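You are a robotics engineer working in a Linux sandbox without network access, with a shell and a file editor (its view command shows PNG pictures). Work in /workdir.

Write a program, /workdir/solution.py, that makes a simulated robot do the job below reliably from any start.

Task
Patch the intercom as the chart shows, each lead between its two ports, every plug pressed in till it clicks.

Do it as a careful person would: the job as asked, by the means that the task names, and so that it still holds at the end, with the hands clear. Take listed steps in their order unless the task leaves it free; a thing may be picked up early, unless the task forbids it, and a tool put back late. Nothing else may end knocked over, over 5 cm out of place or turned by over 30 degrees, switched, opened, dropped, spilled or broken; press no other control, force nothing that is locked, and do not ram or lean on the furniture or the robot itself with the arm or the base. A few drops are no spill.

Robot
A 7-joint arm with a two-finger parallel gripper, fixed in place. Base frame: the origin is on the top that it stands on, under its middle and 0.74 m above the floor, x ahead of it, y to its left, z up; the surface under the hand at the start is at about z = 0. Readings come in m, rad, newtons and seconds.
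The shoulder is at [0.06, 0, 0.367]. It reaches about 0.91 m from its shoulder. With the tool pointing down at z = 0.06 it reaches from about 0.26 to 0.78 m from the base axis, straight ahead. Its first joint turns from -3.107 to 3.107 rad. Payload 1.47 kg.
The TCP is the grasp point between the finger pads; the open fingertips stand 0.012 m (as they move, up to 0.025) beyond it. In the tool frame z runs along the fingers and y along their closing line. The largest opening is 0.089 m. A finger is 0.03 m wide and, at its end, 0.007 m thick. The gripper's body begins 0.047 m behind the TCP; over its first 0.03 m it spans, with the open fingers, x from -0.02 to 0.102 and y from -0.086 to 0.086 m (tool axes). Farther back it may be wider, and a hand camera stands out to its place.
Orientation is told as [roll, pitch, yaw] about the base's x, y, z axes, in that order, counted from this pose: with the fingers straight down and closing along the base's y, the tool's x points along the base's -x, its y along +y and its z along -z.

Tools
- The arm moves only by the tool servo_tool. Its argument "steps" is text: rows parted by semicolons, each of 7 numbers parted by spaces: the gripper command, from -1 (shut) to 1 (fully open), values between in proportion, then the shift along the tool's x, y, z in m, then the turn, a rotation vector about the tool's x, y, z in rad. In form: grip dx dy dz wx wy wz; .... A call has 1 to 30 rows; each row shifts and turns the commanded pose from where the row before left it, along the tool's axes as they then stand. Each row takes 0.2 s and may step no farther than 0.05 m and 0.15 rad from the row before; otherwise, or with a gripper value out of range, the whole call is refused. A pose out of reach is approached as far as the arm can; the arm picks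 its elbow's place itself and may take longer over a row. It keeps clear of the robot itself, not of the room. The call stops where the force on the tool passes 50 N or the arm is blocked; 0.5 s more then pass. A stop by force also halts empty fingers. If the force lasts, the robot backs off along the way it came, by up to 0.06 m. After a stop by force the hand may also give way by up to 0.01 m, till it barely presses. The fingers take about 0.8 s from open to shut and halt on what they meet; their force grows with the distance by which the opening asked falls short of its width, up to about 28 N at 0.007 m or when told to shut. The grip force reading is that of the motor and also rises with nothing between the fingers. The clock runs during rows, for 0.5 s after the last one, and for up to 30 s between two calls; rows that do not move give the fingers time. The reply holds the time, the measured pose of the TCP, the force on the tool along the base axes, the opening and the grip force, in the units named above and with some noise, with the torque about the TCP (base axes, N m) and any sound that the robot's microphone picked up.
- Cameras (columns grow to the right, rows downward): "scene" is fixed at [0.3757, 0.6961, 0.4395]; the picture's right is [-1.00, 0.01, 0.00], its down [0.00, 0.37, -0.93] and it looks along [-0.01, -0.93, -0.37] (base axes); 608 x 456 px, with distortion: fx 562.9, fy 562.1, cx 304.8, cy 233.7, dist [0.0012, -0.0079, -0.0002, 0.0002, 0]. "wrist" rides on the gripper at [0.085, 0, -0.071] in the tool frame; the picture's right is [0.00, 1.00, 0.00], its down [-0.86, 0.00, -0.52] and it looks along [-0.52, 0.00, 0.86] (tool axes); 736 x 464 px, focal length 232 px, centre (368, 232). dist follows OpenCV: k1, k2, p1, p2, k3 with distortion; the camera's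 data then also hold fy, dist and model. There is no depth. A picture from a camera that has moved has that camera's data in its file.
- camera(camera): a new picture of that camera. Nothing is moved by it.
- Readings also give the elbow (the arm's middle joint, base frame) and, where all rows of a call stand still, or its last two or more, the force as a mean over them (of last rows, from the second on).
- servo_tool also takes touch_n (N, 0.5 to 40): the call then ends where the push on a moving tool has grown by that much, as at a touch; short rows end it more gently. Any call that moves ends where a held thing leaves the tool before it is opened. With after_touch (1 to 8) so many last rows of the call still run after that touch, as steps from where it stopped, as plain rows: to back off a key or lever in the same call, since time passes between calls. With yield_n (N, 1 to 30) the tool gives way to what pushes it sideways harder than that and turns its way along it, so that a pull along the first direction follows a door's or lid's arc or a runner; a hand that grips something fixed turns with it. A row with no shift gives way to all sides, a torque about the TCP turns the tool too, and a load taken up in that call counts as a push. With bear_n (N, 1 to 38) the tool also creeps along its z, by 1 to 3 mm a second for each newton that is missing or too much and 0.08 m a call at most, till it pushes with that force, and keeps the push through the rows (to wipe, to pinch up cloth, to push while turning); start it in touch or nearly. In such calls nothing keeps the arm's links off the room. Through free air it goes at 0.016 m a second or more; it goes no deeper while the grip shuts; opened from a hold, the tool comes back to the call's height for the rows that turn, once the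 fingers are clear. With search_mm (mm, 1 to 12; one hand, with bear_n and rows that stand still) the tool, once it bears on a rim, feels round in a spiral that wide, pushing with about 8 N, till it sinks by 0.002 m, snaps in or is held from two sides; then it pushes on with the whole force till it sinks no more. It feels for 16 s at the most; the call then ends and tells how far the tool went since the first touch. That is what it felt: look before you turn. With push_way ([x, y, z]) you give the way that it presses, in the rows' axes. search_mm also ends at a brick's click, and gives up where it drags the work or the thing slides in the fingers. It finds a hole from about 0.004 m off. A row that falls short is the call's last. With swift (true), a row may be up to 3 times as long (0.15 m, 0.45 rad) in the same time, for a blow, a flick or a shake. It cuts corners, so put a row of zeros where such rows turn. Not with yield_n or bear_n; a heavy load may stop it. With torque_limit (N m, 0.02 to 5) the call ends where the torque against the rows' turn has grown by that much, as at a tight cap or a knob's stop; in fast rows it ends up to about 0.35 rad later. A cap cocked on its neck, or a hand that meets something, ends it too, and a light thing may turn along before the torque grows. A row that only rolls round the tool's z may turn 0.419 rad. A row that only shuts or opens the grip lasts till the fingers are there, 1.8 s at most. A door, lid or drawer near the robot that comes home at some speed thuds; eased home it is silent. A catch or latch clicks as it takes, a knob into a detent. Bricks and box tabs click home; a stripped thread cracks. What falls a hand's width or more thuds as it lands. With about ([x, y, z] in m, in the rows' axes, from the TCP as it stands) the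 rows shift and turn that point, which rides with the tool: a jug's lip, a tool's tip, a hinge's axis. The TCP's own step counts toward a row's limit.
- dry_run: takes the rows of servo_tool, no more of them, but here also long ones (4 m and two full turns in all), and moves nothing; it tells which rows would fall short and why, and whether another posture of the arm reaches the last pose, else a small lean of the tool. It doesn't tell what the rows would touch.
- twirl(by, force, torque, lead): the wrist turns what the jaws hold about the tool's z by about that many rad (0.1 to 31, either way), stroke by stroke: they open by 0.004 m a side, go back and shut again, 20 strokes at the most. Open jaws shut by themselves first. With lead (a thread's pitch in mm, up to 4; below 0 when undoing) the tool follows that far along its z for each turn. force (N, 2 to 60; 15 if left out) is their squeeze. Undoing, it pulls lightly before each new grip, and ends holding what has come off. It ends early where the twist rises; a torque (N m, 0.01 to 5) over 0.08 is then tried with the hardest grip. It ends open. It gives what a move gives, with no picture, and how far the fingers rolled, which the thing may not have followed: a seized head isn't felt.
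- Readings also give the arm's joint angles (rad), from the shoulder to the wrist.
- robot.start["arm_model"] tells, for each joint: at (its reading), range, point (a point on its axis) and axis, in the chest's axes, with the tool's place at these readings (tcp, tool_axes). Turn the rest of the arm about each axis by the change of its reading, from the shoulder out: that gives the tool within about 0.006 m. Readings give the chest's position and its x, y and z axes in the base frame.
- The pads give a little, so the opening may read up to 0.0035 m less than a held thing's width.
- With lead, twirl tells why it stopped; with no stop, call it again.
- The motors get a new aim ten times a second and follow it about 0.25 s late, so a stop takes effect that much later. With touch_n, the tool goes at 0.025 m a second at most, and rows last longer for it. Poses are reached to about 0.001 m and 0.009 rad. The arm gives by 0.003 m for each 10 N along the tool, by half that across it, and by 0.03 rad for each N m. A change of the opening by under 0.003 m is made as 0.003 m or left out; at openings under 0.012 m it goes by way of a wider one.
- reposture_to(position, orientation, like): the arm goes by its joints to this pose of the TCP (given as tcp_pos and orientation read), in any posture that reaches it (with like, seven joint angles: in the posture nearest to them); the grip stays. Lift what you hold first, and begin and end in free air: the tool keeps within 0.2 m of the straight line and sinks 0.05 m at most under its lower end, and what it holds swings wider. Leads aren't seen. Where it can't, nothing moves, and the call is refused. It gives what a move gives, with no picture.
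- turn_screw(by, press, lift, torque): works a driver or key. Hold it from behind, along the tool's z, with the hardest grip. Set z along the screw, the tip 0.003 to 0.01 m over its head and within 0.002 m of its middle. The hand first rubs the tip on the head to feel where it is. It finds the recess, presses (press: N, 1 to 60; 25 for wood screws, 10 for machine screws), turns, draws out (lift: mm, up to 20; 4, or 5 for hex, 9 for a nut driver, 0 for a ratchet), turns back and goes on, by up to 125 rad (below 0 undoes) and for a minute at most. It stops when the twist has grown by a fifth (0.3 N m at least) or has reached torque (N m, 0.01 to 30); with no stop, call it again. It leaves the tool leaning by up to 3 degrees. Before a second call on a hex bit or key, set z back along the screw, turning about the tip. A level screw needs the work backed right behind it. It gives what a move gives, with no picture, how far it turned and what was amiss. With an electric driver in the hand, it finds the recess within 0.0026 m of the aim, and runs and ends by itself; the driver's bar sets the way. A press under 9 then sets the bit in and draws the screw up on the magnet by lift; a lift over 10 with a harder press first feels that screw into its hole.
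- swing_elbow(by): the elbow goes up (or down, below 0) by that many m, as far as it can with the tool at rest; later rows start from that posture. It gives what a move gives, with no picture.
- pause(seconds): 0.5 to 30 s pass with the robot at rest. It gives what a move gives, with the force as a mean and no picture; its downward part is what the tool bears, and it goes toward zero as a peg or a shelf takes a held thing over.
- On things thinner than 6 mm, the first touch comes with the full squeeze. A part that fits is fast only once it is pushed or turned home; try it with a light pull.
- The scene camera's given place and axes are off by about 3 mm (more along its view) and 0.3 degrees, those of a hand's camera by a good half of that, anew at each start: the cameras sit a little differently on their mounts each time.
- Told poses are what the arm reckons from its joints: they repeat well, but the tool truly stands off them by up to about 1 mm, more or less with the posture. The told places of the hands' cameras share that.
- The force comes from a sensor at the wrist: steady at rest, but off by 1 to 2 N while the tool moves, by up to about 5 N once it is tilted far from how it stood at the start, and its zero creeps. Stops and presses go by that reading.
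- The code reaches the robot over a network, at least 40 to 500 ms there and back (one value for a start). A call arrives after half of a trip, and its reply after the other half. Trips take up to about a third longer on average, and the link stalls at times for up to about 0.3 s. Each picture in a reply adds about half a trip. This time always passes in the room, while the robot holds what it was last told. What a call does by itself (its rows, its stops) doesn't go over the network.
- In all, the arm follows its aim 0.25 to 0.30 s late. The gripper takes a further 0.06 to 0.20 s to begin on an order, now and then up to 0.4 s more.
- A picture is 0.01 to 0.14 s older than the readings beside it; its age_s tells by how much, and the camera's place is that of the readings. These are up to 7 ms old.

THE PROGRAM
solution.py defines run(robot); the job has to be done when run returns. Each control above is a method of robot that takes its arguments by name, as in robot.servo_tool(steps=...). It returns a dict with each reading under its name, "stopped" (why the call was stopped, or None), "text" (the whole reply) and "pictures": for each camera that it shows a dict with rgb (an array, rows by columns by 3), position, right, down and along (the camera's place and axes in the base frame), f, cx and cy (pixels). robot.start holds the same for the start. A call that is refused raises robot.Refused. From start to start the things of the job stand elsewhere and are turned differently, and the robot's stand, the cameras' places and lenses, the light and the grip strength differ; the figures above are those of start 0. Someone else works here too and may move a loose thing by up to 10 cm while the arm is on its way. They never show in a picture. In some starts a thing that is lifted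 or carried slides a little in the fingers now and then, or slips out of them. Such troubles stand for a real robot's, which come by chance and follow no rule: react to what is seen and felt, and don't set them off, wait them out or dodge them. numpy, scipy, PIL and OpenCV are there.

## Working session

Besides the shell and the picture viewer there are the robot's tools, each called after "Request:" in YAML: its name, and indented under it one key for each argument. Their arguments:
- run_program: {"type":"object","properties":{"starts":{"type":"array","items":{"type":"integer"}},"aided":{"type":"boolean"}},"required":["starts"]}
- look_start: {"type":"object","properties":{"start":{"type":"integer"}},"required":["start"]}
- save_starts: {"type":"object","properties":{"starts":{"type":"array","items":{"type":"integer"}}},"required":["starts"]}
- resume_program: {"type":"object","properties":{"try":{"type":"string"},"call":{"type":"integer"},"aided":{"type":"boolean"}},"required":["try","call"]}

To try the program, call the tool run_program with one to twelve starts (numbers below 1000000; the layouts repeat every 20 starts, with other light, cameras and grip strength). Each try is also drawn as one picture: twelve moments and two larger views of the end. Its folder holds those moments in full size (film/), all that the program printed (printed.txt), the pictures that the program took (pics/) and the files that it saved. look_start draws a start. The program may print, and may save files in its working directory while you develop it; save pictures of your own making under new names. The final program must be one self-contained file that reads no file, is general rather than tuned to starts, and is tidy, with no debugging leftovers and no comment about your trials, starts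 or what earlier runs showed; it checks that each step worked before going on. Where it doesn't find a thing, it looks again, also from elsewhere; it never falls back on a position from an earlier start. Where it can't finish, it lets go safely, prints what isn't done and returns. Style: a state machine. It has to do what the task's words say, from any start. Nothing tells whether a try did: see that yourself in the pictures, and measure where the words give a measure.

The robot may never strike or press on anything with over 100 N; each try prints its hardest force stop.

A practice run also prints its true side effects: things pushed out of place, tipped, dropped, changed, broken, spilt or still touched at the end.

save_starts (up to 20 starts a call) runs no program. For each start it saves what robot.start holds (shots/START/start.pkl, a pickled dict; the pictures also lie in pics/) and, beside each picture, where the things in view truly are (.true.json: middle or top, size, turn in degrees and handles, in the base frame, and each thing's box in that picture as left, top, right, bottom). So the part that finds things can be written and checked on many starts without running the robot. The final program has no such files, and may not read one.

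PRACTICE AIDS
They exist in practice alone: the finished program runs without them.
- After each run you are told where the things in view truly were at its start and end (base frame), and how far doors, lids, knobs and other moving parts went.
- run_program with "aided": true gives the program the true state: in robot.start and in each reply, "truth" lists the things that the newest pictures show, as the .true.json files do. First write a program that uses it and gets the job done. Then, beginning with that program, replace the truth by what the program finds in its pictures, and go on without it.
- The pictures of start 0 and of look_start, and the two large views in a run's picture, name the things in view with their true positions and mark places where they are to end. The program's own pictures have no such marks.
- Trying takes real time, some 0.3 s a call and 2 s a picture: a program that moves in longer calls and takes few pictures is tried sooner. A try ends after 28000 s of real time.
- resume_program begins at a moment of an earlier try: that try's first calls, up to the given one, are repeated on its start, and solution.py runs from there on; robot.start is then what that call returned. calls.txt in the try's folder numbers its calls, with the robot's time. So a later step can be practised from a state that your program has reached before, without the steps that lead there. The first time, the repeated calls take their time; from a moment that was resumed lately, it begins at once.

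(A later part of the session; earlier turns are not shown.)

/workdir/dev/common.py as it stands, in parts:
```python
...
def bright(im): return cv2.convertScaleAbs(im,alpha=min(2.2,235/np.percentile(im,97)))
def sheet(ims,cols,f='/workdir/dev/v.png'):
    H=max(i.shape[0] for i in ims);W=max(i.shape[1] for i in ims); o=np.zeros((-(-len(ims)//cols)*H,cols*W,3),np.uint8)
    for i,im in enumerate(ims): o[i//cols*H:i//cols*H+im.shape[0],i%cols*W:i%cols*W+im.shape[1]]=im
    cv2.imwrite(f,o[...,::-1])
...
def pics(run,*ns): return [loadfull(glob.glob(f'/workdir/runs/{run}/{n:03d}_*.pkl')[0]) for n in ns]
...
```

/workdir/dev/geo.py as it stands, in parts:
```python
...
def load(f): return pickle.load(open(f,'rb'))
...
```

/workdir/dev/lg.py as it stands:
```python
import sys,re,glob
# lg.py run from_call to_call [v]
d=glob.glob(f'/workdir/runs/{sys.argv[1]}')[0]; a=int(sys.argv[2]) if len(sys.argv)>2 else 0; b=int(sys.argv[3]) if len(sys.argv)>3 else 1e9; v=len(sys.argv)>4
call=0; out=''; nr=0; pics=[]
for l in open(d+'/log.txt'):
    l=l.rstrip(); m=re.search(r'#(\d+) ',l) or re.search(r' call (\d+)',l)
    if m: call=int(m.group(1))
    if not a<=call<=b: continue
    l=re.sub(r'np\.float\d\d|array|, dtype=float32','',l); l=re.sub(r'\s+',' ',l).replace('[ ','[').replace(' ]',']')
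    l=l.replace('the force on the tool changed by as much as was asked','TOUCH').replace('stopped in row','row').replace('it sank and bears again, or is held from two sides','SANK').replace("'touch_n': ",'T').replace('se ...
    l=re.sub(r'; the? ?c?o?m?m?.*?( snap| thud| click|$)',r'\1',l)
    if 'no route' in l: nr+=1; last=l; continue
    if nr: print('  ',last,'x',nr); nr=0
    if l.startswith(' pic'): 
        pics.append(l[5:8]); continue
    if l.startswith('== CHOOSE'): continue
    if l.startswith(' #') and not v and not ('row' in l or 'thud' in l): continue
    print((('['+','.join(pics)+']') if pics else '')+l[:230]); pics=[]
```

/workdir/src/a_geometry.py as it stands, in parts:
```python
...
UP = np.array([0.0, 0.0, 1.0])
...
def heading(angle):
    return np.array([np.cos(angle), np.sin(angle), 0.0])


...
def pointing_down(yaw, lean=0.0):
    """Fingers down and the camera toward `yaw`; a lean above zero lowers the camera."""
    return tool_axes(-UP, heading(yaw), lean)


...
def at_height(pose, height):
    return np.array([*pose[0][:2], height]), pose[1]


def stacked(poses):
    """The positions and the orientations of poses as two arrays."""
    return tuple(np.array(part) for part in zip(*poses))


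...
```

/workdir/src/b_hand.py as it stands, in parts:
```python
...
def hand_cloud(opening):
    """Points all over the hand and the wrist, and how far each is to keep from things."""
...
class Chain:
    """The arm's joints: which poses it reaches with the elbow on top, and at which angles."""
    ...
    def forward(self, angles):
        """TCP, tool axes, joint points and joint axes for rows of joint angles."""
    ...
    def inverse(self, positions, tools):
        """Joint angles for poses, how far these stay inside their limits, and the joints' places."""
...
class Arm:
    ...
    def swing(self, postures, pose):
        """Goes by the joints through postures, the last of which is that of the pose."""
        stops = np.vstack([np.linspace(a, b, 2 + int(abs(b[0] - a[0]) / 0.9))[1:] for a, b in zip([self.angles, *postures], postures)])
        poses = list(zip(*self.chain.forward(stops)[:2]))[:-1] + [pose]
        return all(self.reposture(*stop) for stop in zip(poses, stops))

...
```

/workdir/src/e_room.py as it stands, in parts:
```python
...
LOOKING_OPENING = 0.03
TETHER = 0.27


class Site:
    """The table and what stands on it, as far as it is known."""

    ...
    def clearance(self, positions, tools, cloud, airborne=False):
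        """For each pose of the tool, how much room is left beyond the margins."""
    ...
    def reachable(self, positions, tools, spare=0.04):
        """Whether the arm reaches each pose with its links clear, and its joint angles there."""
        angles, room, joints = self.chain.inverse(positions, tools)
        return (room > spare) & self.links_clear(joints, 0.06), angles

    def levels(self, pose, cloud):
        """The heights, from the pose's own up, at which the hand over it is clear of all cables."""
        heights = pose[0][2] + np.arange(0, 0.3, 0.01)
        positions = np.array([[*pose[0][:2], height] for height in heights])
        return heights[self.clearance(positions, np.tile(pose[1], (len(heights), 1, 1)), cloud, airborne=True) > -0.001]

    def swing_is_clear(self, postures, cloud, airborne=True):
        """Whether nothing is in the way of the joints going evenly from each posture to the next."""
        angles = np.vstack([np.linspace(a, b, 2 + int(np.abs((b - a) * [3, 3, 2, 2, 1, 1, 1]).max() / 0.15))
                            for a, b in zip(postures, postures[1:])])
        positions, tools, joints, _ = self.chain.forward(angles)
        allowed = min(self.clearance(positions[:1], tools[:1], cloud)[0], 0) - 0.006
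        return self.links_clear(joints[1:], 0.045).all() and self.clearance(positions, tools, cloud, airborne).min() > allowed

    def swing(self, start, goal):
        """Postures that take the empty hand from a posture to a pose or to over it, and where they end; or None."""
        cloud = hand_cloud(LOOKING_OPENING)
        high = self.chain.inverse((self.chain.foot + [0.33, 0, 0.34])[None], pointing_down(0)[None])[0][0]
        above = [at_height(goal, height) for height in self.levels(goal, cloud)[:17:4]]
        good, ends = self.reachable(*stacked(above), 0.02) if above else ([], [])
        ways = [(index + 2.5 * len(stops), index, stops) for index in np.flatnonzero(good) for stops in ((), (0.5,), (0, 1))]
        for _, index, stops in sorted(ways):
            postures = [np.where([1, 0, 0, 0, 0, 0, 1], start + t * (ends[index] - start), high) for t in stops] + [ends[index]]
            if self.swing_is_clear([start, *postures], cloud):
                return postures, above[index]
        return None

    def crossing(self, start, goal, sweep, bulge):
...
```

```bash
cd /workdir; python3 dev/lg.py 017_start7 28 50 v; echo ------; python3 dev/lg.py 017_start7 84 110 v; echo -----;  python3 dev/lg.py 017_start7 160 175 v
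```

```text
 #28 repost t61 n1 [0.172 -0.494 0.114] F [0.1 0.4 0.] w 0.0296 J -0.0 0.0 -2.9
[012] #30 repost t64 n1 [0.236 -0.612 0.114] F [0. 0.7 -0.1] w 0.0296 J 0.0 0.1 -2.9
[013] plug [0.291 -0.476 0.008] nose [-1. -0.01 -0.04] x.up 1.0 err [-0.3 1.3 0.5] 2deg [4.8 4.5 5.2] [4. 3.5 4.6]
 plug [0.291 -0.518 0.007] nose [-1. 0. 0.] x.up 0.0 err [0.1 1.3 0.] 0deg [5.4 4.9 5.1] [3.9 4. 4.5]
 grasps 19 [(0.35, 0.7, 0.03, False), (0.4, 0.85, 0.03, False)]
 grasps 16 [(0.05, 0.7, 0.03, True), (0.1, 0.85, 0.03, True)]
== GRASP blue (0, 4) call 31 t 64 real 74
 #32 repost t72 n1 [0.331 -0.517 0.081] F [-0.2 0.8 0.2] w 0.0296 J -0.1 -0.6 2.4
[014] shift [0.1 0.8]
 #34 t77 n17 {T5} [0.304 -0.518 0.029] F [-0.2 0.4 0.2] w 0.0296 J -0.1 -0.5 2.5
 #35 t78 n1 [0.305 -0.518 0.032] F [0.4 1.3 2.7] w 0.0168 J -0.1 -0.5 2.5 row 1: the force on the tool passed its limit at 50 N (the readings are from after the stop)
== STAND_UP blue (0, 4) call 35 t 78 real 90
 #36 t86 n27 {T5} [0.273 -0.486 0.121] F [-0.1 0.4 -0.1] w 0.0168 J 0.4 -0.3 1.5
 #37 repost t87 n1 [0.274 -0.486 0.122] F [-0.6 0.3 -0.6] w 0.0165 J -0.0 -0.0 1.3
 #38 t93 n28 {T5} [0.208 -0.406 0.121] F [-0.1 0.3 -0.4] w 0.0165 J 0.3 -0.2 -0.4
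 #39 t96 n12 {T5} [0.184 -0.37 0.121] F [-0.3 0.1 -0.4] w 0.0165 J 0.4 -0.2 -1.1
 #40 repost t98 n1 [0.184 -0.37 0.122] F [-0.2 0.4 -0.4] w 0.0165 J -0.0 0.0 -1.3
 #41 t100 n2 {T5} [0.184 -0.37 0.092] F [-0.3 0.4 -0.2] w 0.0165 J -0.0 0.0 -1.3
[015] held [-10. 17.] 0.7 seen None true pv [-2.9 2.1 27.1] sl 0.89 tiperr [-12. -1.8 -6.]
== PUT_DOWN blue (0, 4) call 42 t 100 real 152
 #43 t106 n14 {T5} [0.119 -0.394 0.076] F [-0.1 0.2 -0.3] w 0.0165 J 0.2 1.0 -2.6
 #44 t108 n1 {T5} [0.119 -0.394 0.046] F [-0.6 0.6 0.6] w 0.0165 J 0.2 1.0 -2.7
 #45 t109 n3 {T3} [0.119 -0.394 0.034] F [-0.5 0.5 1.] w 0.0165 J 0.2 1.1 -2.7
 #46 t111 n1 [0.119 -0.394 0.034] F [-0.6 0.5 0.1] w 0.0244 J 0.2 1.1 -2.7
 #47 t114 n2 {T5} [0.119 -0.393 0.093] F [-0.4 0.3 -0.5] w 0.0244 J 0.2 1.0 -2.6
 #48 t115 n1 [0.119 -0.394 0.093] F [-0.7 0.5 -0.4] w 0.0304 J 0.2 1.0 -2.6
== FIND_PLUG yellow (0, 0) call 48 t 115 real 186
 #49 repost t117 n1 [0.288 -0.203 0.166] F [-0.4 0.6 0.] w 0.0304 J 0.2 0.5 -1.4
 #50 repost t119 n1 [0.276 -0.047 0.206] F [-0.2 0.7 -0.2] w 0.0304 J -0.0 -0.0 -0.1
------
 #84 repost t207 n1 [0.505 -0.23 0.131] F [-0.5 0.8 -0.7] w 0.0299 J 0.2 -0.4 -1.6
 #85 repost t209 n1 [0.337 -0.556 0.181] F [-0.8 0.6 -1.] w 0.0299 J 0.0 -0.0 -2.7
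[024] #87 repost t211 n1 [0.16 -0.452 0.169] F [-0.2 0.3 -0.6] w 0.0299 J -0.0 0.0 -2.9
[025] #89 repost t214 n1 [0.335 -0.414 0.179] F [-0.4 0.6 -0.7] w 0.0299 J 0.0 -0.2 -2.4
[026] plug [0.255 -0.424 0.01] nose [0.93 0.32 -0.17] x.up 0.1 err [-0.4 2.3 0.7] 3deg [4.6 5.7 5.4] [4.1 4.5 3.7]
 plug [0.239 -0.412 0.015] nose [0.99 0.11 -0.12] x.up 0.67 err [2.6 -1.6 4.2] 7deg [0.2 4.3 4.3] [0.1 3.6 3.3]
 grasps 4 [(1.0, 1.0, 0.024, True), (1.12, 1.0, 0.03, True)]
 grasps 19 [(1.44, 0.85, 0.024, True), (1.49, 0.7, 0.024, True)]
== GRASP green (0, 3) call 90 t 214 real 348
 #91 repost t219 n1 [0.241 -0.434 0.095] F [-0.4 0.4 -0.3] w 0.0299 J 0.0 0.6 -2.1
[027] shift [0. -1.2]
 #93 t223 n17 {T5} [0.249 -0.43 0.046] F [0.1 0.3 0.5] w 0.0241 J 0.0 0.6 -2.1 row 16: TOUCH
 #94 t226 n2 {T5} [0.24 -0.433 0.095] F [-0.5 0.7 -0.8] w 0.0241 J 0.0 0.6 -2.1
 #95 t227 n1 [0.24 -0.433 0.095] F [-0.3 0.5 -1.] w 0.0299 J 0.0 0.6 -2.1
== FIND_PLUG red (1, 0) call 95 t 227 real 363
 #96 repost t229 n1 [0.352 -0.257 0.151] F [-0.5 0.7 -0.4] w 0.0299 J 0.1 0.3 -1.3
 #97 repost t231 n1 [0.354 -0.078 0.174] F [-0.5 0.5 -0.5] w 0.0299 J 0.0 0.1 -0.6
[028] #99 repost t233 n1 [0.43 0.105 0.198] F [-0.2 0.8 -0.4] w 0.0299 J 0.1 -0.0 -0.0
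[029] #101 repost t235 n1 [0.28 0.194 0.18] F [-0.3 0.7 -0.4] w 0.0299 J 0.0 -0.0 0.4
[030] plug [0.39 0.153 0.012] nose [-0.96 -0.06 0.26] x.up 0.15 err [0.1 2.8 8.6] 16deg [5.5 3. 3.1] [5.1 2.3 2.4]
 grasps 9 [(2.19, 0.85, 0.024, True), (2.51, 1.0, 0.03, True)]
 shifting 67 [(1.08, False), (1.08, False)]
== GRASP red (1, 0) call 102 t 235 real 375
    no route (swing) [0.717 -0.326 0.009 2.852 -0.005 0.613 0.435] [0.434 0.163 0.08] -3.12 x 1
 #103 repost t241 n1 [0.428 0.163 0.085] F [-0.2 0.7 -0.4] w 0.0299 J 0.0 0.1 -2.8
[031] shift [0.1 0.5]
 #105 t245 n17 {T5} [0.413 0.16 0.042] F [0. 1. -0.3] w 0.0299 J 0.1 0.1 -2.8 row 16: TOUCH
 #106 t249 n2 {T5} [0.429 0.164 0.085] F [0. 1. -0.9] w 0.0299 J 0.1 0.1 -2.8
 #107 t250 n1 [0.429 0.164 0.085] F [-0.4 1.1 -0.6] w 0.0299 J 0.1 0.1 -2.8
== FIND_PLUG orange (0, 1) call 107 t 250 real 394
 #108 repost t252 n1 [0.359 0.308 0.174] F [-0.5 0.8 -0.7] w 0.0299 J -0.0 0.1 -2.4
[032] #110 repost t254 n1 [0.317 0.067 0.129] F [-0.5 0.9 -0.7] w 0.0299 J -0.0 -0.0 -2.9
-----
 #161 repost t348 n1 [0.287 0.052 0.138] F [-0.1 0.8 -0.9] w 0.0299 J 0.0 -0.1 -0.2
[039] #163 repost t350 n1 [0.335 -0.014 0.144] F [-0.4 1. -1.2] w 0.0299 J -0.1 -0.0 -0.0
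[040] plug [0.301 -0.008 0.011] nose [-0.28 0.96 -0.] x.up 0.79 err [-0.1 0.4 0.1] 2deg [5.8 5.2 5.7] [5.3 4.6 5.]
 grasps 0 []
 shifting 68 [(0.0, True), (0.0, True)]
== MOVE_LEAD orange (1, 4) call 164 t 350 real 638
 #165 repost t355 n1 [0.301 -0.009 0.095] F [-0.5 0.6 -0.8] w 0.0299 J -0.0 -0.0 -1.9
[041] shift [0.3 0.2]
 #167 t359 n17 {T5} [0.301 -0.008 0.03] F [-0.3 1. -0.9] w 0.0299 J 0.0 0.0 -1.9
 #168 t361 n1 [0.301 -0.008 0.03] F [-0.4 0.7 -1.] w 0.0209 J 0.0 0.0 -1.9
 #169 t362 n1 [0.301 -0.008 0.03] F [-0.5 0.9 -0.8] w 0.0304 J 0.0 0.0 -1.9
 #170 t365 n3 {T5} [0.3 -0.009 0.095] F [-0.3 1. -0.8] w 0.0304 J -0.0 -0.0 -1.9
 #171 t366 n1 [0.301 -0.009 0.095] F [-0.3 1.1 -0.8] w 0.0304 J -0.0 -0.0 -1.9
== FIND_PLUG orange (1, 4) call 171 t 366 real 653
 #172 repost t367 n1 [0.447 0.037 0.185] F [-0.5 1.1 -0.7] w 0.0304 J 0.1 -0.0 -1.7
[042] #174 repost t369 n1 [0.445 -0.155 0.166] F [-0.5 0.8 -0.4] w 0.0304 J 0.0 -0.0 -2.0
 #175 repost t372 n1 [0.347 -0.332 0.144] F [-0.3 0.8 -0.6] w 0.0304 J -0.0 0.0 -2.2
```

```bash
cd /workdir; python3 dev/lg.py 017_start4 136 165 v; ls runs/017_start4 | head -100 | tr '\n' ' '
```

```text
 #136 t342 n1 [0.458 0.038 0.092] F [-0.6 0.2 0.6] w 0.03 J 0.0 -0.6 -0.9
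== FIND_PLUG yellow (1, 2) call 136 t 342 real 558
 #137 repost t345 n1 [0.303 0.042 0.182] F [-0.5 0.1 0.3] w 0.03 J -0.0 -0.1 -1.3
[031] #139 repost t347 n1 [0.502 0.032 0.114] F [-0.5 0.1 0.5] w 0.03 J -0.0 0.0 -1.5
[032] #141 repost t350 n1 [0.441 -0.097 0.186] F [-0.6 0.2 0.4] w 0.03 J -0.1 0.4 -2.2
 #142 t352 n3 [0.442 -0.098 0.145] F [-0.8 -0.1 0.6] w 0.03 J -0.1 0.4 -2.3
[033] plug [0.388 0.047 0.007] nose [-0.31 -0.95 0.] x.up 0.0 err [-5.1 1.2 -1.] 28deg [5.7 5.7 5.4] [4.8 5. 4.7]
 grasps 20 [(1.44, 0.7, 0.024, True), (1.49, 0.85, 0.024, True)]
== GRASP yellow (1, 2) call 143 t 352 real 570
 #144 repost t357 n1 [0.388 0.043 0.34] F [-0.1 0. 0.2] w 0.03 J 0.0 0.0 0.3
 #145 repost t361 n1 [0.4 0.085 0.081] F [0.1 0. 0.3] w 0.03 J -0.0 -0.5 2.8
[034] shift [-1.1 0.2]
 #147 t366 n17 {T5} [0.393 0.061 0.031] F [-0.3 0.6 1.6] w 0.0241 J -0.1 -0.6 2.9 row 17: TOUCH
 #148 t370 n3 {T5} [0.4 0.085 0.081] F [0. -0.1 -0.1] w 0.0241 J -0.0 -0.5 2.8
 #149 t371 n1 [0.4 0.085 0.081] F [0. 0. 0.] w 0.03 J -0.0 -0.5 2.8
== FIND_PLUG yellow (1, 2) call 149 t 371 real 597
 #150 repost t374 n1 [0.245 0.178 0.174] F [-0.4 -0.3 0.3] w 0.03 J 0.0 -0.0 2.7
[035] #152 repost t376 n1 [0.526 0.088 0.129] F [-0.2 0.2 0.5] w 0.03 J -0.0 0.0 2.1
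[036] #154 repost t379 n1 [0.366 0.017 0.147] F [-0.5 -0.3 0.3] w 0.03 J -0.0 0.5 1.5
[037] plug [0.387 0.048 0.008] nose [-0.26 -0.97 0.01] x.up 1.0 err [-5.4 -0. 0.3] 26deg [5.8 5.6 4.1] [5.3 5.3 3.4]
 grasps 20 [(2.09, 0.7, 0.03, False), (2.13, 0.85, 0.03, False)]
 shifting 167 [(1.03, False), (1.03, False)]
== MOVE_LEAD yellow (1, 2) call 155 t 379 real 608
 #156 repost t383 n1 [0.404 0.078 0.096] F [-0.5 0.5 0.6] w 0.03 J -0.0 -0.7 2.3
 #157 t388 n17 {T5} [0.404 0.069 0.04] F [-0.7 -0.1 1.4] w 0.0181 J -0.1 -0.9 2.5 row 17: TOUCH
 #158 t391 n2 {T5} [0.403 0.077 0.096] F [-0.2 0.2 0.5] w 0.0181 J -0.0 -0.7 2.3
 #159 t392 n1 [0.404 0.078 0.096] F [-0.2 0.4 0.5] w 0.03 J -0.0 -0.7 2.3
== FIND_PLUG blue (0, 4) call 159 t 392 real 620
 #160 repost t394 n1 [0.502 -0.102 0.131] F [-0.4 -0.1 0.1] w 0.03 J 0.0 -0.4 1.6
 #161 repost t396 n1 [0.494 -0.325 0.174] F [0. 0.5 0.3] w 0.03 J -0.0 -0.0 0.8
[038] #163 repost t399 n1 [0.223 -0.448 0.113] F [-0.1 0. 0.4] w 0.03 J 0.0 0.0 0.1
[039] #165 repost t402 n1 [0.344 -0.475 0.132] F [-0.4 -0.4 0.5] w 0.03 J -0.0 0.1 0.2
[040] plug [0.344 -0.441 0.007] nose [-0.85 -0.53 0.] x.up 0.0 err [-0.9 0.5 0.] 1deg [5.3 4.2 5.6] [4.1 3.3 4.6]
 plug [0.321 -0.405 0.007] nose [-0.85 -0.53 0.] x.up 0.0 err [-0.5 0.8 0.] 1deg [5.5 4.5 5.7] [4.2 3.5 4.3]
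 grasps 14 [(0.05, 0.7, 0.03, True), (0.1, 0.85, 0.03, True)]
 grasps 6 [(0.99, 1.0, 0.03, True), (0.99, 1.0, 0.03, True)]
000_find_boxes_None.pkl 001_find_boxes_None.pkl 002_find_boxes_None.pkl 003_find_boxes_None.pkl 004_measure_boxes_None.pkl 005_measure_boxes_None.pkl 006_measure_boxes_None.pkl 007_measure_boxes_None.pkl 008_read_chart_None.pkl 009_read_chart_None.pkl 010_read_chart_None.pkl 011_find_plug_yellow.pkl 012_find_plug_yellow.pkl 013_find_plug_yellow.pkl 014_move_lead_yellow.pkl 015_find_plug_yellow.pkl 016_find_plug_yellow.pkl 017_find_plug_yellow.pkl 018_find_plug_yellow.pkl 019_find_plug_yellow.pkl 020_grasp_yellow.pkl 021_stand_up_yellow.pkl 022_sweep_yellow.pkl 023_find_plug_yellow.pkl 024_find_plug_yellow.pkl 025_find_plug_yellow.pkl 026_move_lead_yellow.pkl 027_find_plug_yellow.pkl 028_find_plug_yellow.pkl 029_find_plug_yellow.pkl 030_move_lead_yellow.pkl 031_find_plug_yellow.pkl 032_find_plug_yellow.pkl 033_find_plug_yellow.pkl 034_grasp_yellow.pkl 035_find_plug_yellow.pkl 036_find_plug_yellow.pkl 037_find_plug_yellow.pkl 038_find_plug_blue.pkl 039_find_plug_blue.pkl 040_find_plug_blue.pkl 041_grasp_blue.pkl 042_stand_up_blue.pkl calls.txt film film.png log.txt pics printed.txt solution.py state_0000.st state_0009.st state_0019.st state_0021.st state_0023.st state_0025.st state_0032.st state_0042.st state_0053.st state_0057.st state_0075.st state_0077.st state_0083.st state_0091.st state_0095.st state_0104.st state_0118.st state_0125.st state_0136.st state_0143.st state_0149.st state_0155.st state_0159.st state_0166.st state_0171.st state_0188.st 
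```

```bash
cd /workdir/dev; cat > t_v.py <<'E'
from common import *
run=sys.argv[1]; ns=[int(a) for a in sys.argv[2:]]
sheet([bright(v.rgb) for v in pics(run,*ns)],2)
E
python3 t_v.py 017_start7 12 13 14 15; grep -n "^35\b\|^34\b" -A3 ../runs/017_start7/calls.txt | cut -c1-600 | head -20
```

```text
34:34 76.9 s servo_tool
35:35 78.4 s servo_tool
36-36 85.8 s servo_tool
37-37 87.1 s reposture_to
38-38 93.4 s servo_tool
```

View /workdir/dev/v.png

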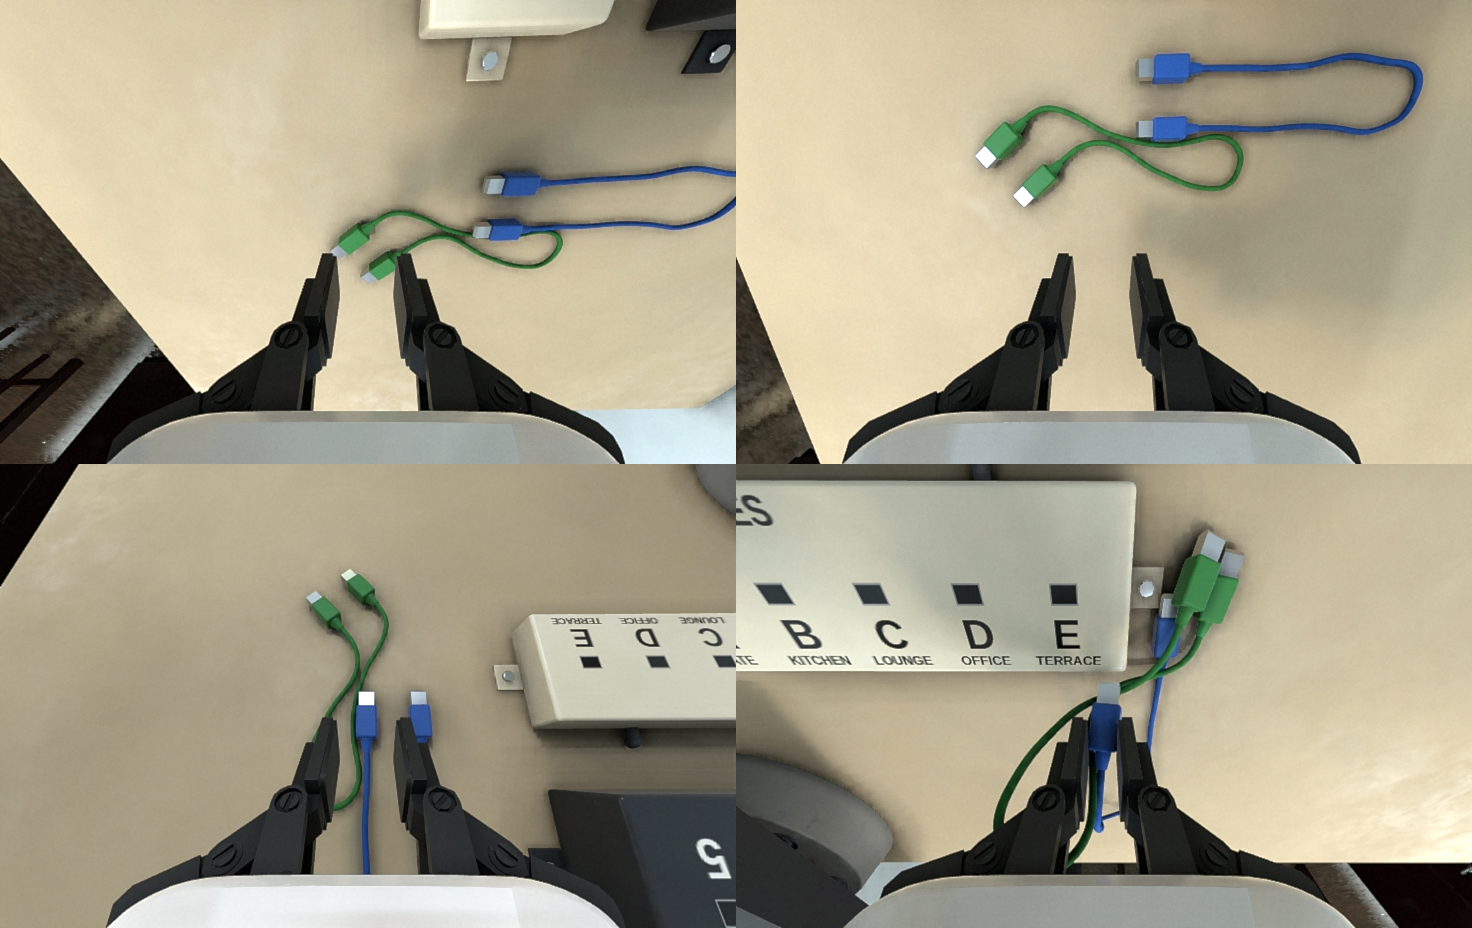

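```bash
cd /workdir/dev; cat t_cl.py; python3 t_cl.py 017_start7 11 12 13
```

```text
from common import *
run=sys.argv[1]; V=pics(run,*map(int,sys.argv[2:])); col=V[0].raw['colour']; site=full_site(run,V[0])
sp=plug_spots(V,col,site); P=find_plugs(V,col,site,sp[0]); m=np.mean([p.middle for p in P],0) if P else sp[0]
t=time.time(); F=clutter(V,site,P,m,.1,.1); print(time.time()-t,{k:len(x) for k,x in F.items()},[v.position-m for v in V])
ims=[]
for v in V:
    im,pr=crop(v,m,120,2)
    for p in P: draw_plug(im,pr,p)
    ims.append(im)
for ax in (0,1):
    im=np.zeros((480,480,3),np.uint8)
    for k,x in F.items(): dots(im,(x-m)[:,[1,0] if ax==0 else [0,2]]*[-2300,-2300]+240,PAINT[k])
    for p in P: hull(im,(p.block.corners()-m)[:,[1,0] if ax==0 else [0,2]]*[-2300,-2300]+240,(255,255,255))
    ims.append(im)
sheet(ims,3)
0.20273280143737793 {'red': 0, 'orange': 0, 'yellow': 0, 'green': 423, 'blue': 135} [array([0.164, 0.062, 0.241]), array([-0.117,  0.086,  0.175]), array([-0.051, -0.058,  0.198])]
```

View /workdir/dev/v.png

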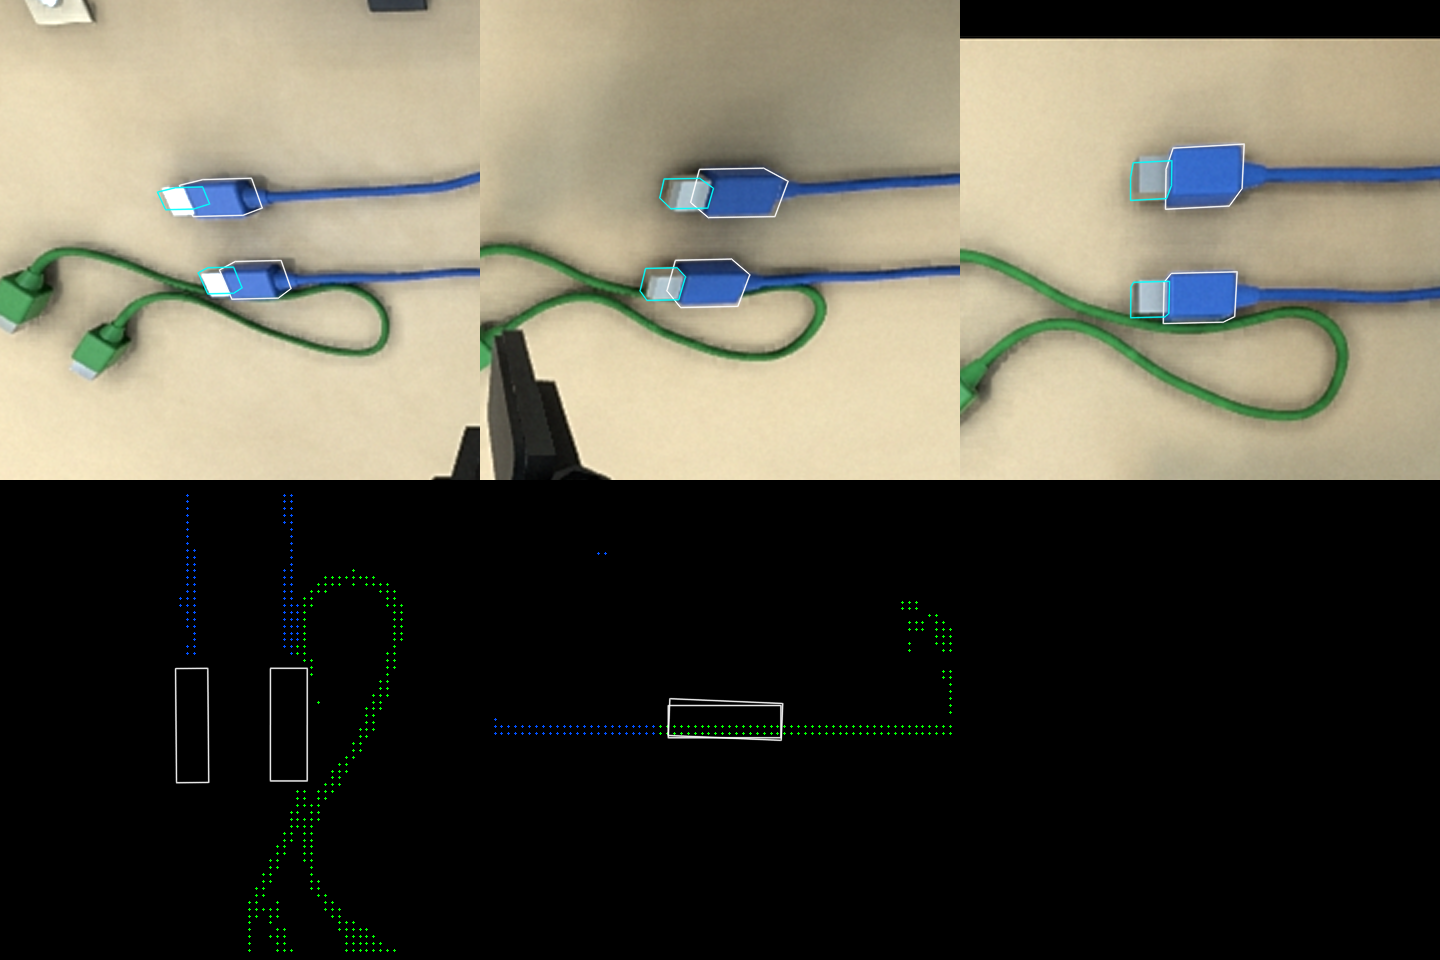

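```bash
cd /workdir/dev; python3 lg.py 017_start4 95 136 ; python3 t_v.py 017_start4 24 28 32 36
```

```text
== FIND_PLUG yellow (1, 2) call 95 t 234 real 346
[023,024,025] plug [0.212 -0.003 0.014] nose [-0.05 0.96 -0.27] x.up 0.95 err [-8.5 4.3 0.2] 51deg [5.7 5.4 4.2] [5. 4.9 3.7]
 grasps 0 []
 shifting 2 [(0.15, True), (0.4, True)]
== MOVE_LEAD yellow (1, 2) call 104 t 249 real 362
[026] shift [0.4 -1.7]
 #115 t292 n3 {T3} [0.457 0.049 0.033] F [-0.6 0.5 1.2] w 0.0159 J 0.1 -1.0 -0.3 row 3: TOUCH
== FIND_PLUG yellow (1, 2) call 118 t 298 real 469
[027,028,029] plug [0.387 0.055 0.008] nose [-0.89 -0.45 0.02] x.up 1.0 err [-3.7 4. 0.4] 28deg [5.2 4.6 5.5] [4.7 4. 5.1]
 grasps 0 []
 shifting 110 [(0.71, True), (1.02, True)]
== MOVE_LEAD yellow (1, 2) call 125 t 308 real 481
[030] shift [-0.3 -0.6]
 #129 t320 n17 {T5} [0.387 0.054 0.032] F [-0.9 0.5 1.9] w 0.0241 J -0.0 -0.1 -0.1 row 17: TOUCH
 #133 t336 n3 {T3} [0.457 0.038 0.032] F [-1.6 -0.2 1.4] w 0.0141 J -0.1 -0.7 -0.7 row 3: TOUCH
== FIND_PLUG yellow (1, 2) call 136 t 342 real 558
```

View /workdir/dev/v.png

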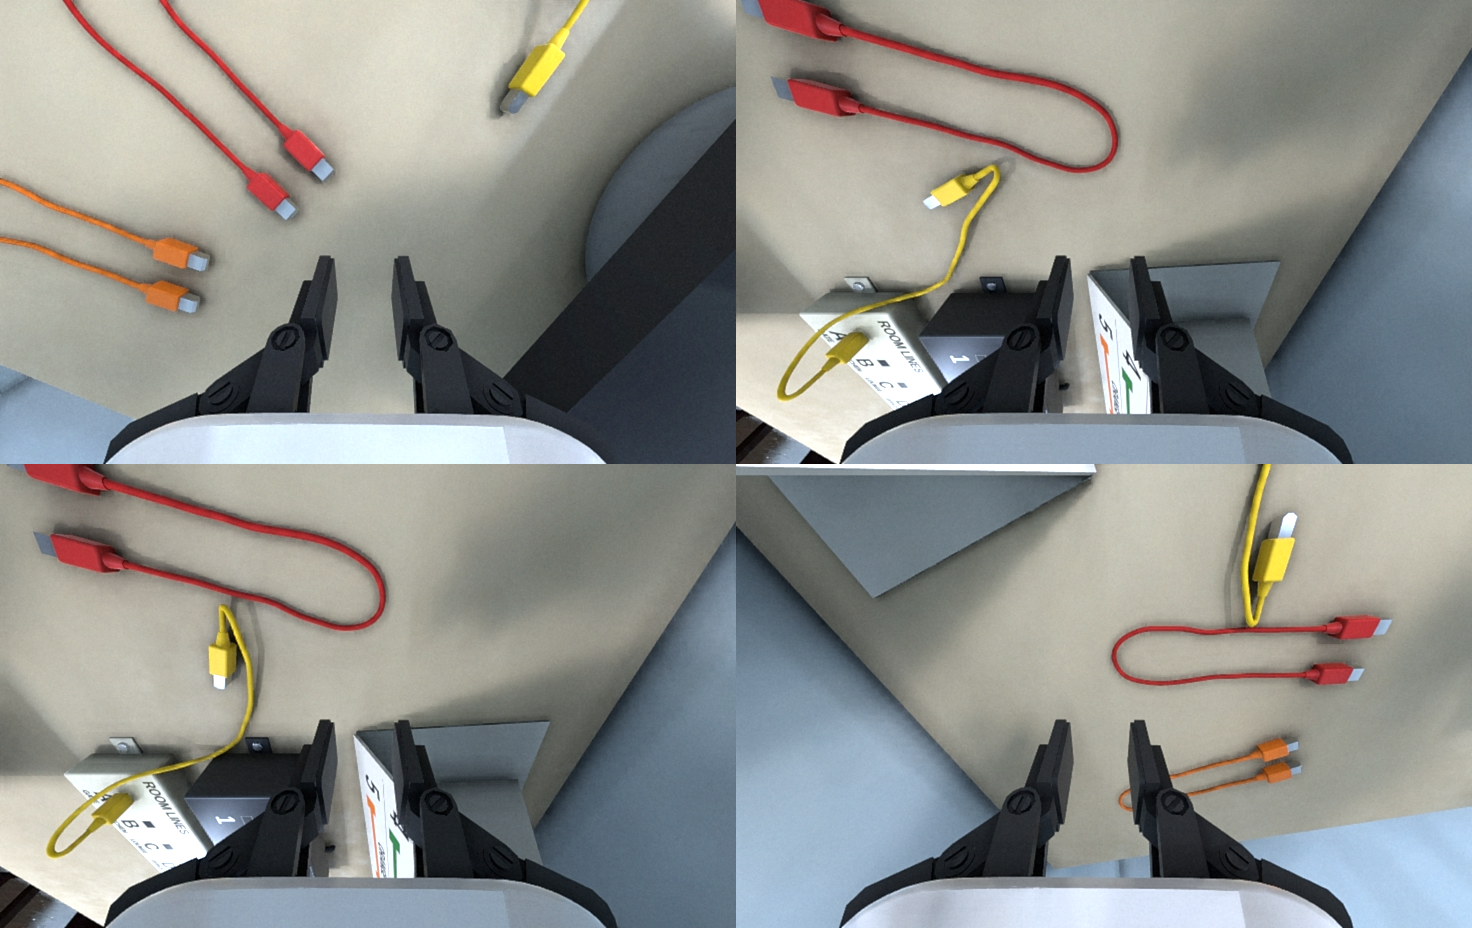

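```bash
cd /workdir/dev; ls ../shots | tr '\n' ' '; cat > t_st.py <<'E'
from common import *
for n in range(20):
    f=f'/workdir/shots/{n}/start.pkl'
    if not os.path.exists(f): continue
    s=pickle.load(open(f,'rb')); ch=Chain(s); site=Site(ch); q=np.array(s['joint angles']); p=np.array(s['tcp_pos'])
    a=np.radians(66 if p[1]>0 else -66)
    goal=(ch.foot+.4*heading(a)+.36*UP,pointing_down(a,-.35))
    r=site.swing(q,goal)
    print(n,p,np.round(s['orientation'],2),q.round(1),r is not None and len(r[0]))
E
python3 t_st.py
```

```text
0 1 10 11 12 13 14 15 16 17 18 19 2 3 4 5 6 7 8 9 0 [ 0.245 -0.272  0.288] [0. 0. 0.] [-1.1 -0.4  0.1  2.6  0.1  1.   2.1] 1
1 [0.459 0.06  0.299] [0. 0. 0.] [ 1.5 -0.6 -1.2  2.3 -0.6  1.2 -2.5] 1
2 [ 0.28  -0.239  0.259] [ 0. -0. -0.] [-0.9 -0.4  0.1  2.6  0.1  0.9  2.3] 1
3 [ 0.449 -0.114  0.285] [ 0. -0. -0.] [-1.8 -0.9  1.3  2.3  0.9  1.4  2.1] 1
4 [ 0.234 -0.355  0.317] [0. 0. 0.] [-1.2 -0.2  0.1  2.3  0.   1.1  2. ] 1
5 [0.089 0.352 0.258] [ 0.  0. -0.] [ 1.4 -0.3  0.1  2.6  0.   0.9 -1.7] 1
6 [0.202 0.458 0.346] [-0. -0.  0.] [ 1.2  0.   0.1  2.  -0.   1.2 -1.9] 1
7 [ 0.237 -0.422  0.347] [0.   0.   0.01] [-1.2 -0.   0.   2.   0.   1.2  2. ] 1
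8 [0.475 0.244 0.306] [0. 0. 0.] [ 0.2  0.1  0.3  2.  -0.   1.  -2.6] 1
9 [0.478 0.018 0.313] [-0.  0.  0.] [-1.5  0.8  1.9  2.2 -0.8  1.4 -2.5] False
10 [0.329 0.276 0.301] [0. 0. 0.] [ 0.7 -0.3  0.1  2.4  0.   1.  -2.4] 1
11 [ 0.211 -0.45   0.284] [0. 0. 0.] [-1.2  0.1 -0.   2.1  0.   1.   1.9] 1
12 [0.476 0.242 0.266] [0. 0. 0.] [ 0.1  0.1  0.4  2.1 -0.1  0.9 -2.6] 1
13 [ 0.043 -0.388  0.29 ] [0. 0. 0.] [-1.7 -0.2  0.1  2.4  0.   1.   1.5] 1
14 [ 0.477 -0.238  0.305] [0. 0. 0.] [-0.9  0.1  0.4  2.  -0.   1.   2.6] 1
15 [0.151 0.39  0.343] [0. 0. 0.] [ 1.2 -0.2  0.1  2.2  0.   1.1 -1.8] 1
16 [0.267 0.381 0.315] [-0.  0.  0.] [ 1.  -0.1  0.1  2.2  0.   1.1 -2.1] 1
17 [ 0.451 -0.107  0.352] [0. 0. 0.] [-1.8 -0.9  1.1  2.2  0.8  1.5  2.2] 1
18 [ 0.429 -0.019  0.315] [-0.  0.  0.] [-1.7  1.   2.   2.3 -0.9  1.5 -2.5] False
19 [0.365 0.141 0.318] [-0. -0.  0.] [ 1.1 -0.5 -0.6  2.5 -0.3  1.1 -2.4] 1
```

```bash
cd /workdir/dev; cat > t_st2.py <<'E'
from common import *
for n in (9,18):
    s=pickle.load(open(f'/workdir/shots/{n}/start.pkl','rb')); ch=Chain(s); site=Site(ch); q=np.array(s['joint angles']); p=np.array(s['tcp_pos'])
    high = ch.inverse((ch.foot + [0.33, 0, 0.34])[None], pointing_down(0)[None])[0][0]; print(high)
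    for a in np.radians([66,-66]):
      goal=(ch.foot+.4*heading(a)+.36*UP,pointing_down(a,-.35)); e=ch.inverse(*stacked([goal]))[0][0]
      for t in (None,0,.5):
        b=e if t is None else np.where([1,0,0,0,0,0,1],q+t*(e-q),high)
        A=np.linspace(q,b,9); P,T,J,_=ch.forward(A); print(n,round(a,1),t,P[:,2].round(2),np.linalg.norm(P[:,:2],axis=1).max().round(2),site.clearance(P,T,hand_cloud(.03)).min().round(3))
E
python3 t_st2.py
```

```text
[-0.    -0.489  0.     2.465 -0.     1.166  0.001]
9 1.2 None [0.31 0.24 0.2  0.18 0.18 0.21 0.25 0.3  0.36] 0.48 -0.127
9 1.2 0 [0.31 0.24 0.2  0.19 0.2  0.22 0.26 0.3  0.34] 0.48 -0.118
9 1.2 0.5 [0.31 0.24 0.2  0.19 0.2  0.22 0.26 0.3  0.34] 0.48 -0.118
9 -1.2 None [0.31 0.24 0.2  0.18 0.18 0.21 0.25 0.3  0.36] 0.48 -0.127
9 -1.2 0 [0.31 0.24 0.2  0.19 0.2  0.22 0.26 0.3  0.34] 0.48 -0.118
9 -1.2 0.5 [0.31 0.24 0.2  0.19 0.2  0.22 0.26 0.3  0.34] 0.48 -0.118
[-0.001 -0.49   0.     2.465  0.     1.166 -0.001]
18 1.2 None [0.31 0.24 0.18 0.15 0.15 0.17 0.22 0.28 0.36] 0.43 -0.155
18 1.2 0 [0.31 0.24 0.19 0.17 0.17 0.2  0.23 0.28 0.34] 0.43 -0.138
18 1.2 0.5 [0.31 0.24 0.19 0.17 0.17 0.2  0.23 0.28 0.34] 0.43 -0.139
18 -1.2 None [0.31 0.24 0.18 0.15 0.15 0.17 0.22 0.28 0.36] 0.43 -0.155
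18 -1.2 0 [0.31 0.24 0.19 0.17 0.17 0.2  0.23 0.28 0.34] 0.43 -0.138
18 -1.2 0.5 [0.31 0.24 0.19 0.17 0.17 0.2  0.23 0.28 0.34] 0.43 -0.139
```

```bash
cd /workdir; python3 - <<'E'
import re
def sub(f,a,b):
    s=open(f).read(); assert s.count(a)==1,(f,a,s.count(a)); open(f,'w').write(s.replace(a,b))
sub('src/e_room.py','''        high = self.chain.inverse((self.chain.foot + [0.33, 0, 0.34])[None], pointing_down(0)[None])[0][0]
        above = [at_height(goal, height) for height in self.levels(goal, cloud)[:17:4]]
        good, ends = self.reachable(*stacked(above), 0.02) if above else ([], [])
        ways = [(index + 2.5 * len(stops), index, stops) for index in np.flatnonzero(good) for stops in ((), (0.5,), (0, 1))]
        for _, index, stops in sorted(ways):
            postures = [np.where([1, 0, 0, 0, 0, 0, 1], start + t * (ends[index] - start), high) for t in stops] + [ends[index]]
            if self.swing_is_clear([start, *postures], cloud):
                return postures, above[index]
        return None
''','''        above = [at_height(goal, height) for height in self.levels(goal, cloud)[:17:4]]
        good, ends = self.reachable(*stacked(above), 0.02) if above else ([], [])
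        detours = [(), ((DRAWN_IN, 0.5),), ((DRAWN_IN, 0), (DRAWN_IN, 1)), ((UPPER_ARM_UPRIGHT, 0),)]
        for _, index, number in sorted((index + 2.5 * number, index, number) for index in np.flatnonzero(good) for number in range(4)):
            postures = [np.where(np.isnan(shape), start + t * (ends[index] - start), shape) for shape, t in detours[number]]
            if self.swing_is_clear([start, *postures, ends[index]], cloud):
                return [*postures, ends[index]], above[index]
        return None
''')
sub('src/e_room.py','''TETHER = 0.27
''','''TETHER = 0.27
# High postures for detours; a joint given as nan goes on as it would without the detour.
DRAWN_IN = np.array([np.nan, -0.49, 0, 2.46, 0, 1.17, np.nan])
UPPER_ARM_UPRIGHT = np.array([np.nan, 0, np.nan, 1.9, 0, 1.2, np.nan])
''')
E
cd dev; python3 t_st.py | awk '{print $1,$NF}' | tr '\n' ';'
```

```text
0 1;1 1;2 1;3 1;4 1;5 1;6 1;7 1;8 1;9 2;10 1;11 1;12 1;13 1;14 1;15 1;16 1;17 1;18 2;19 1;
```

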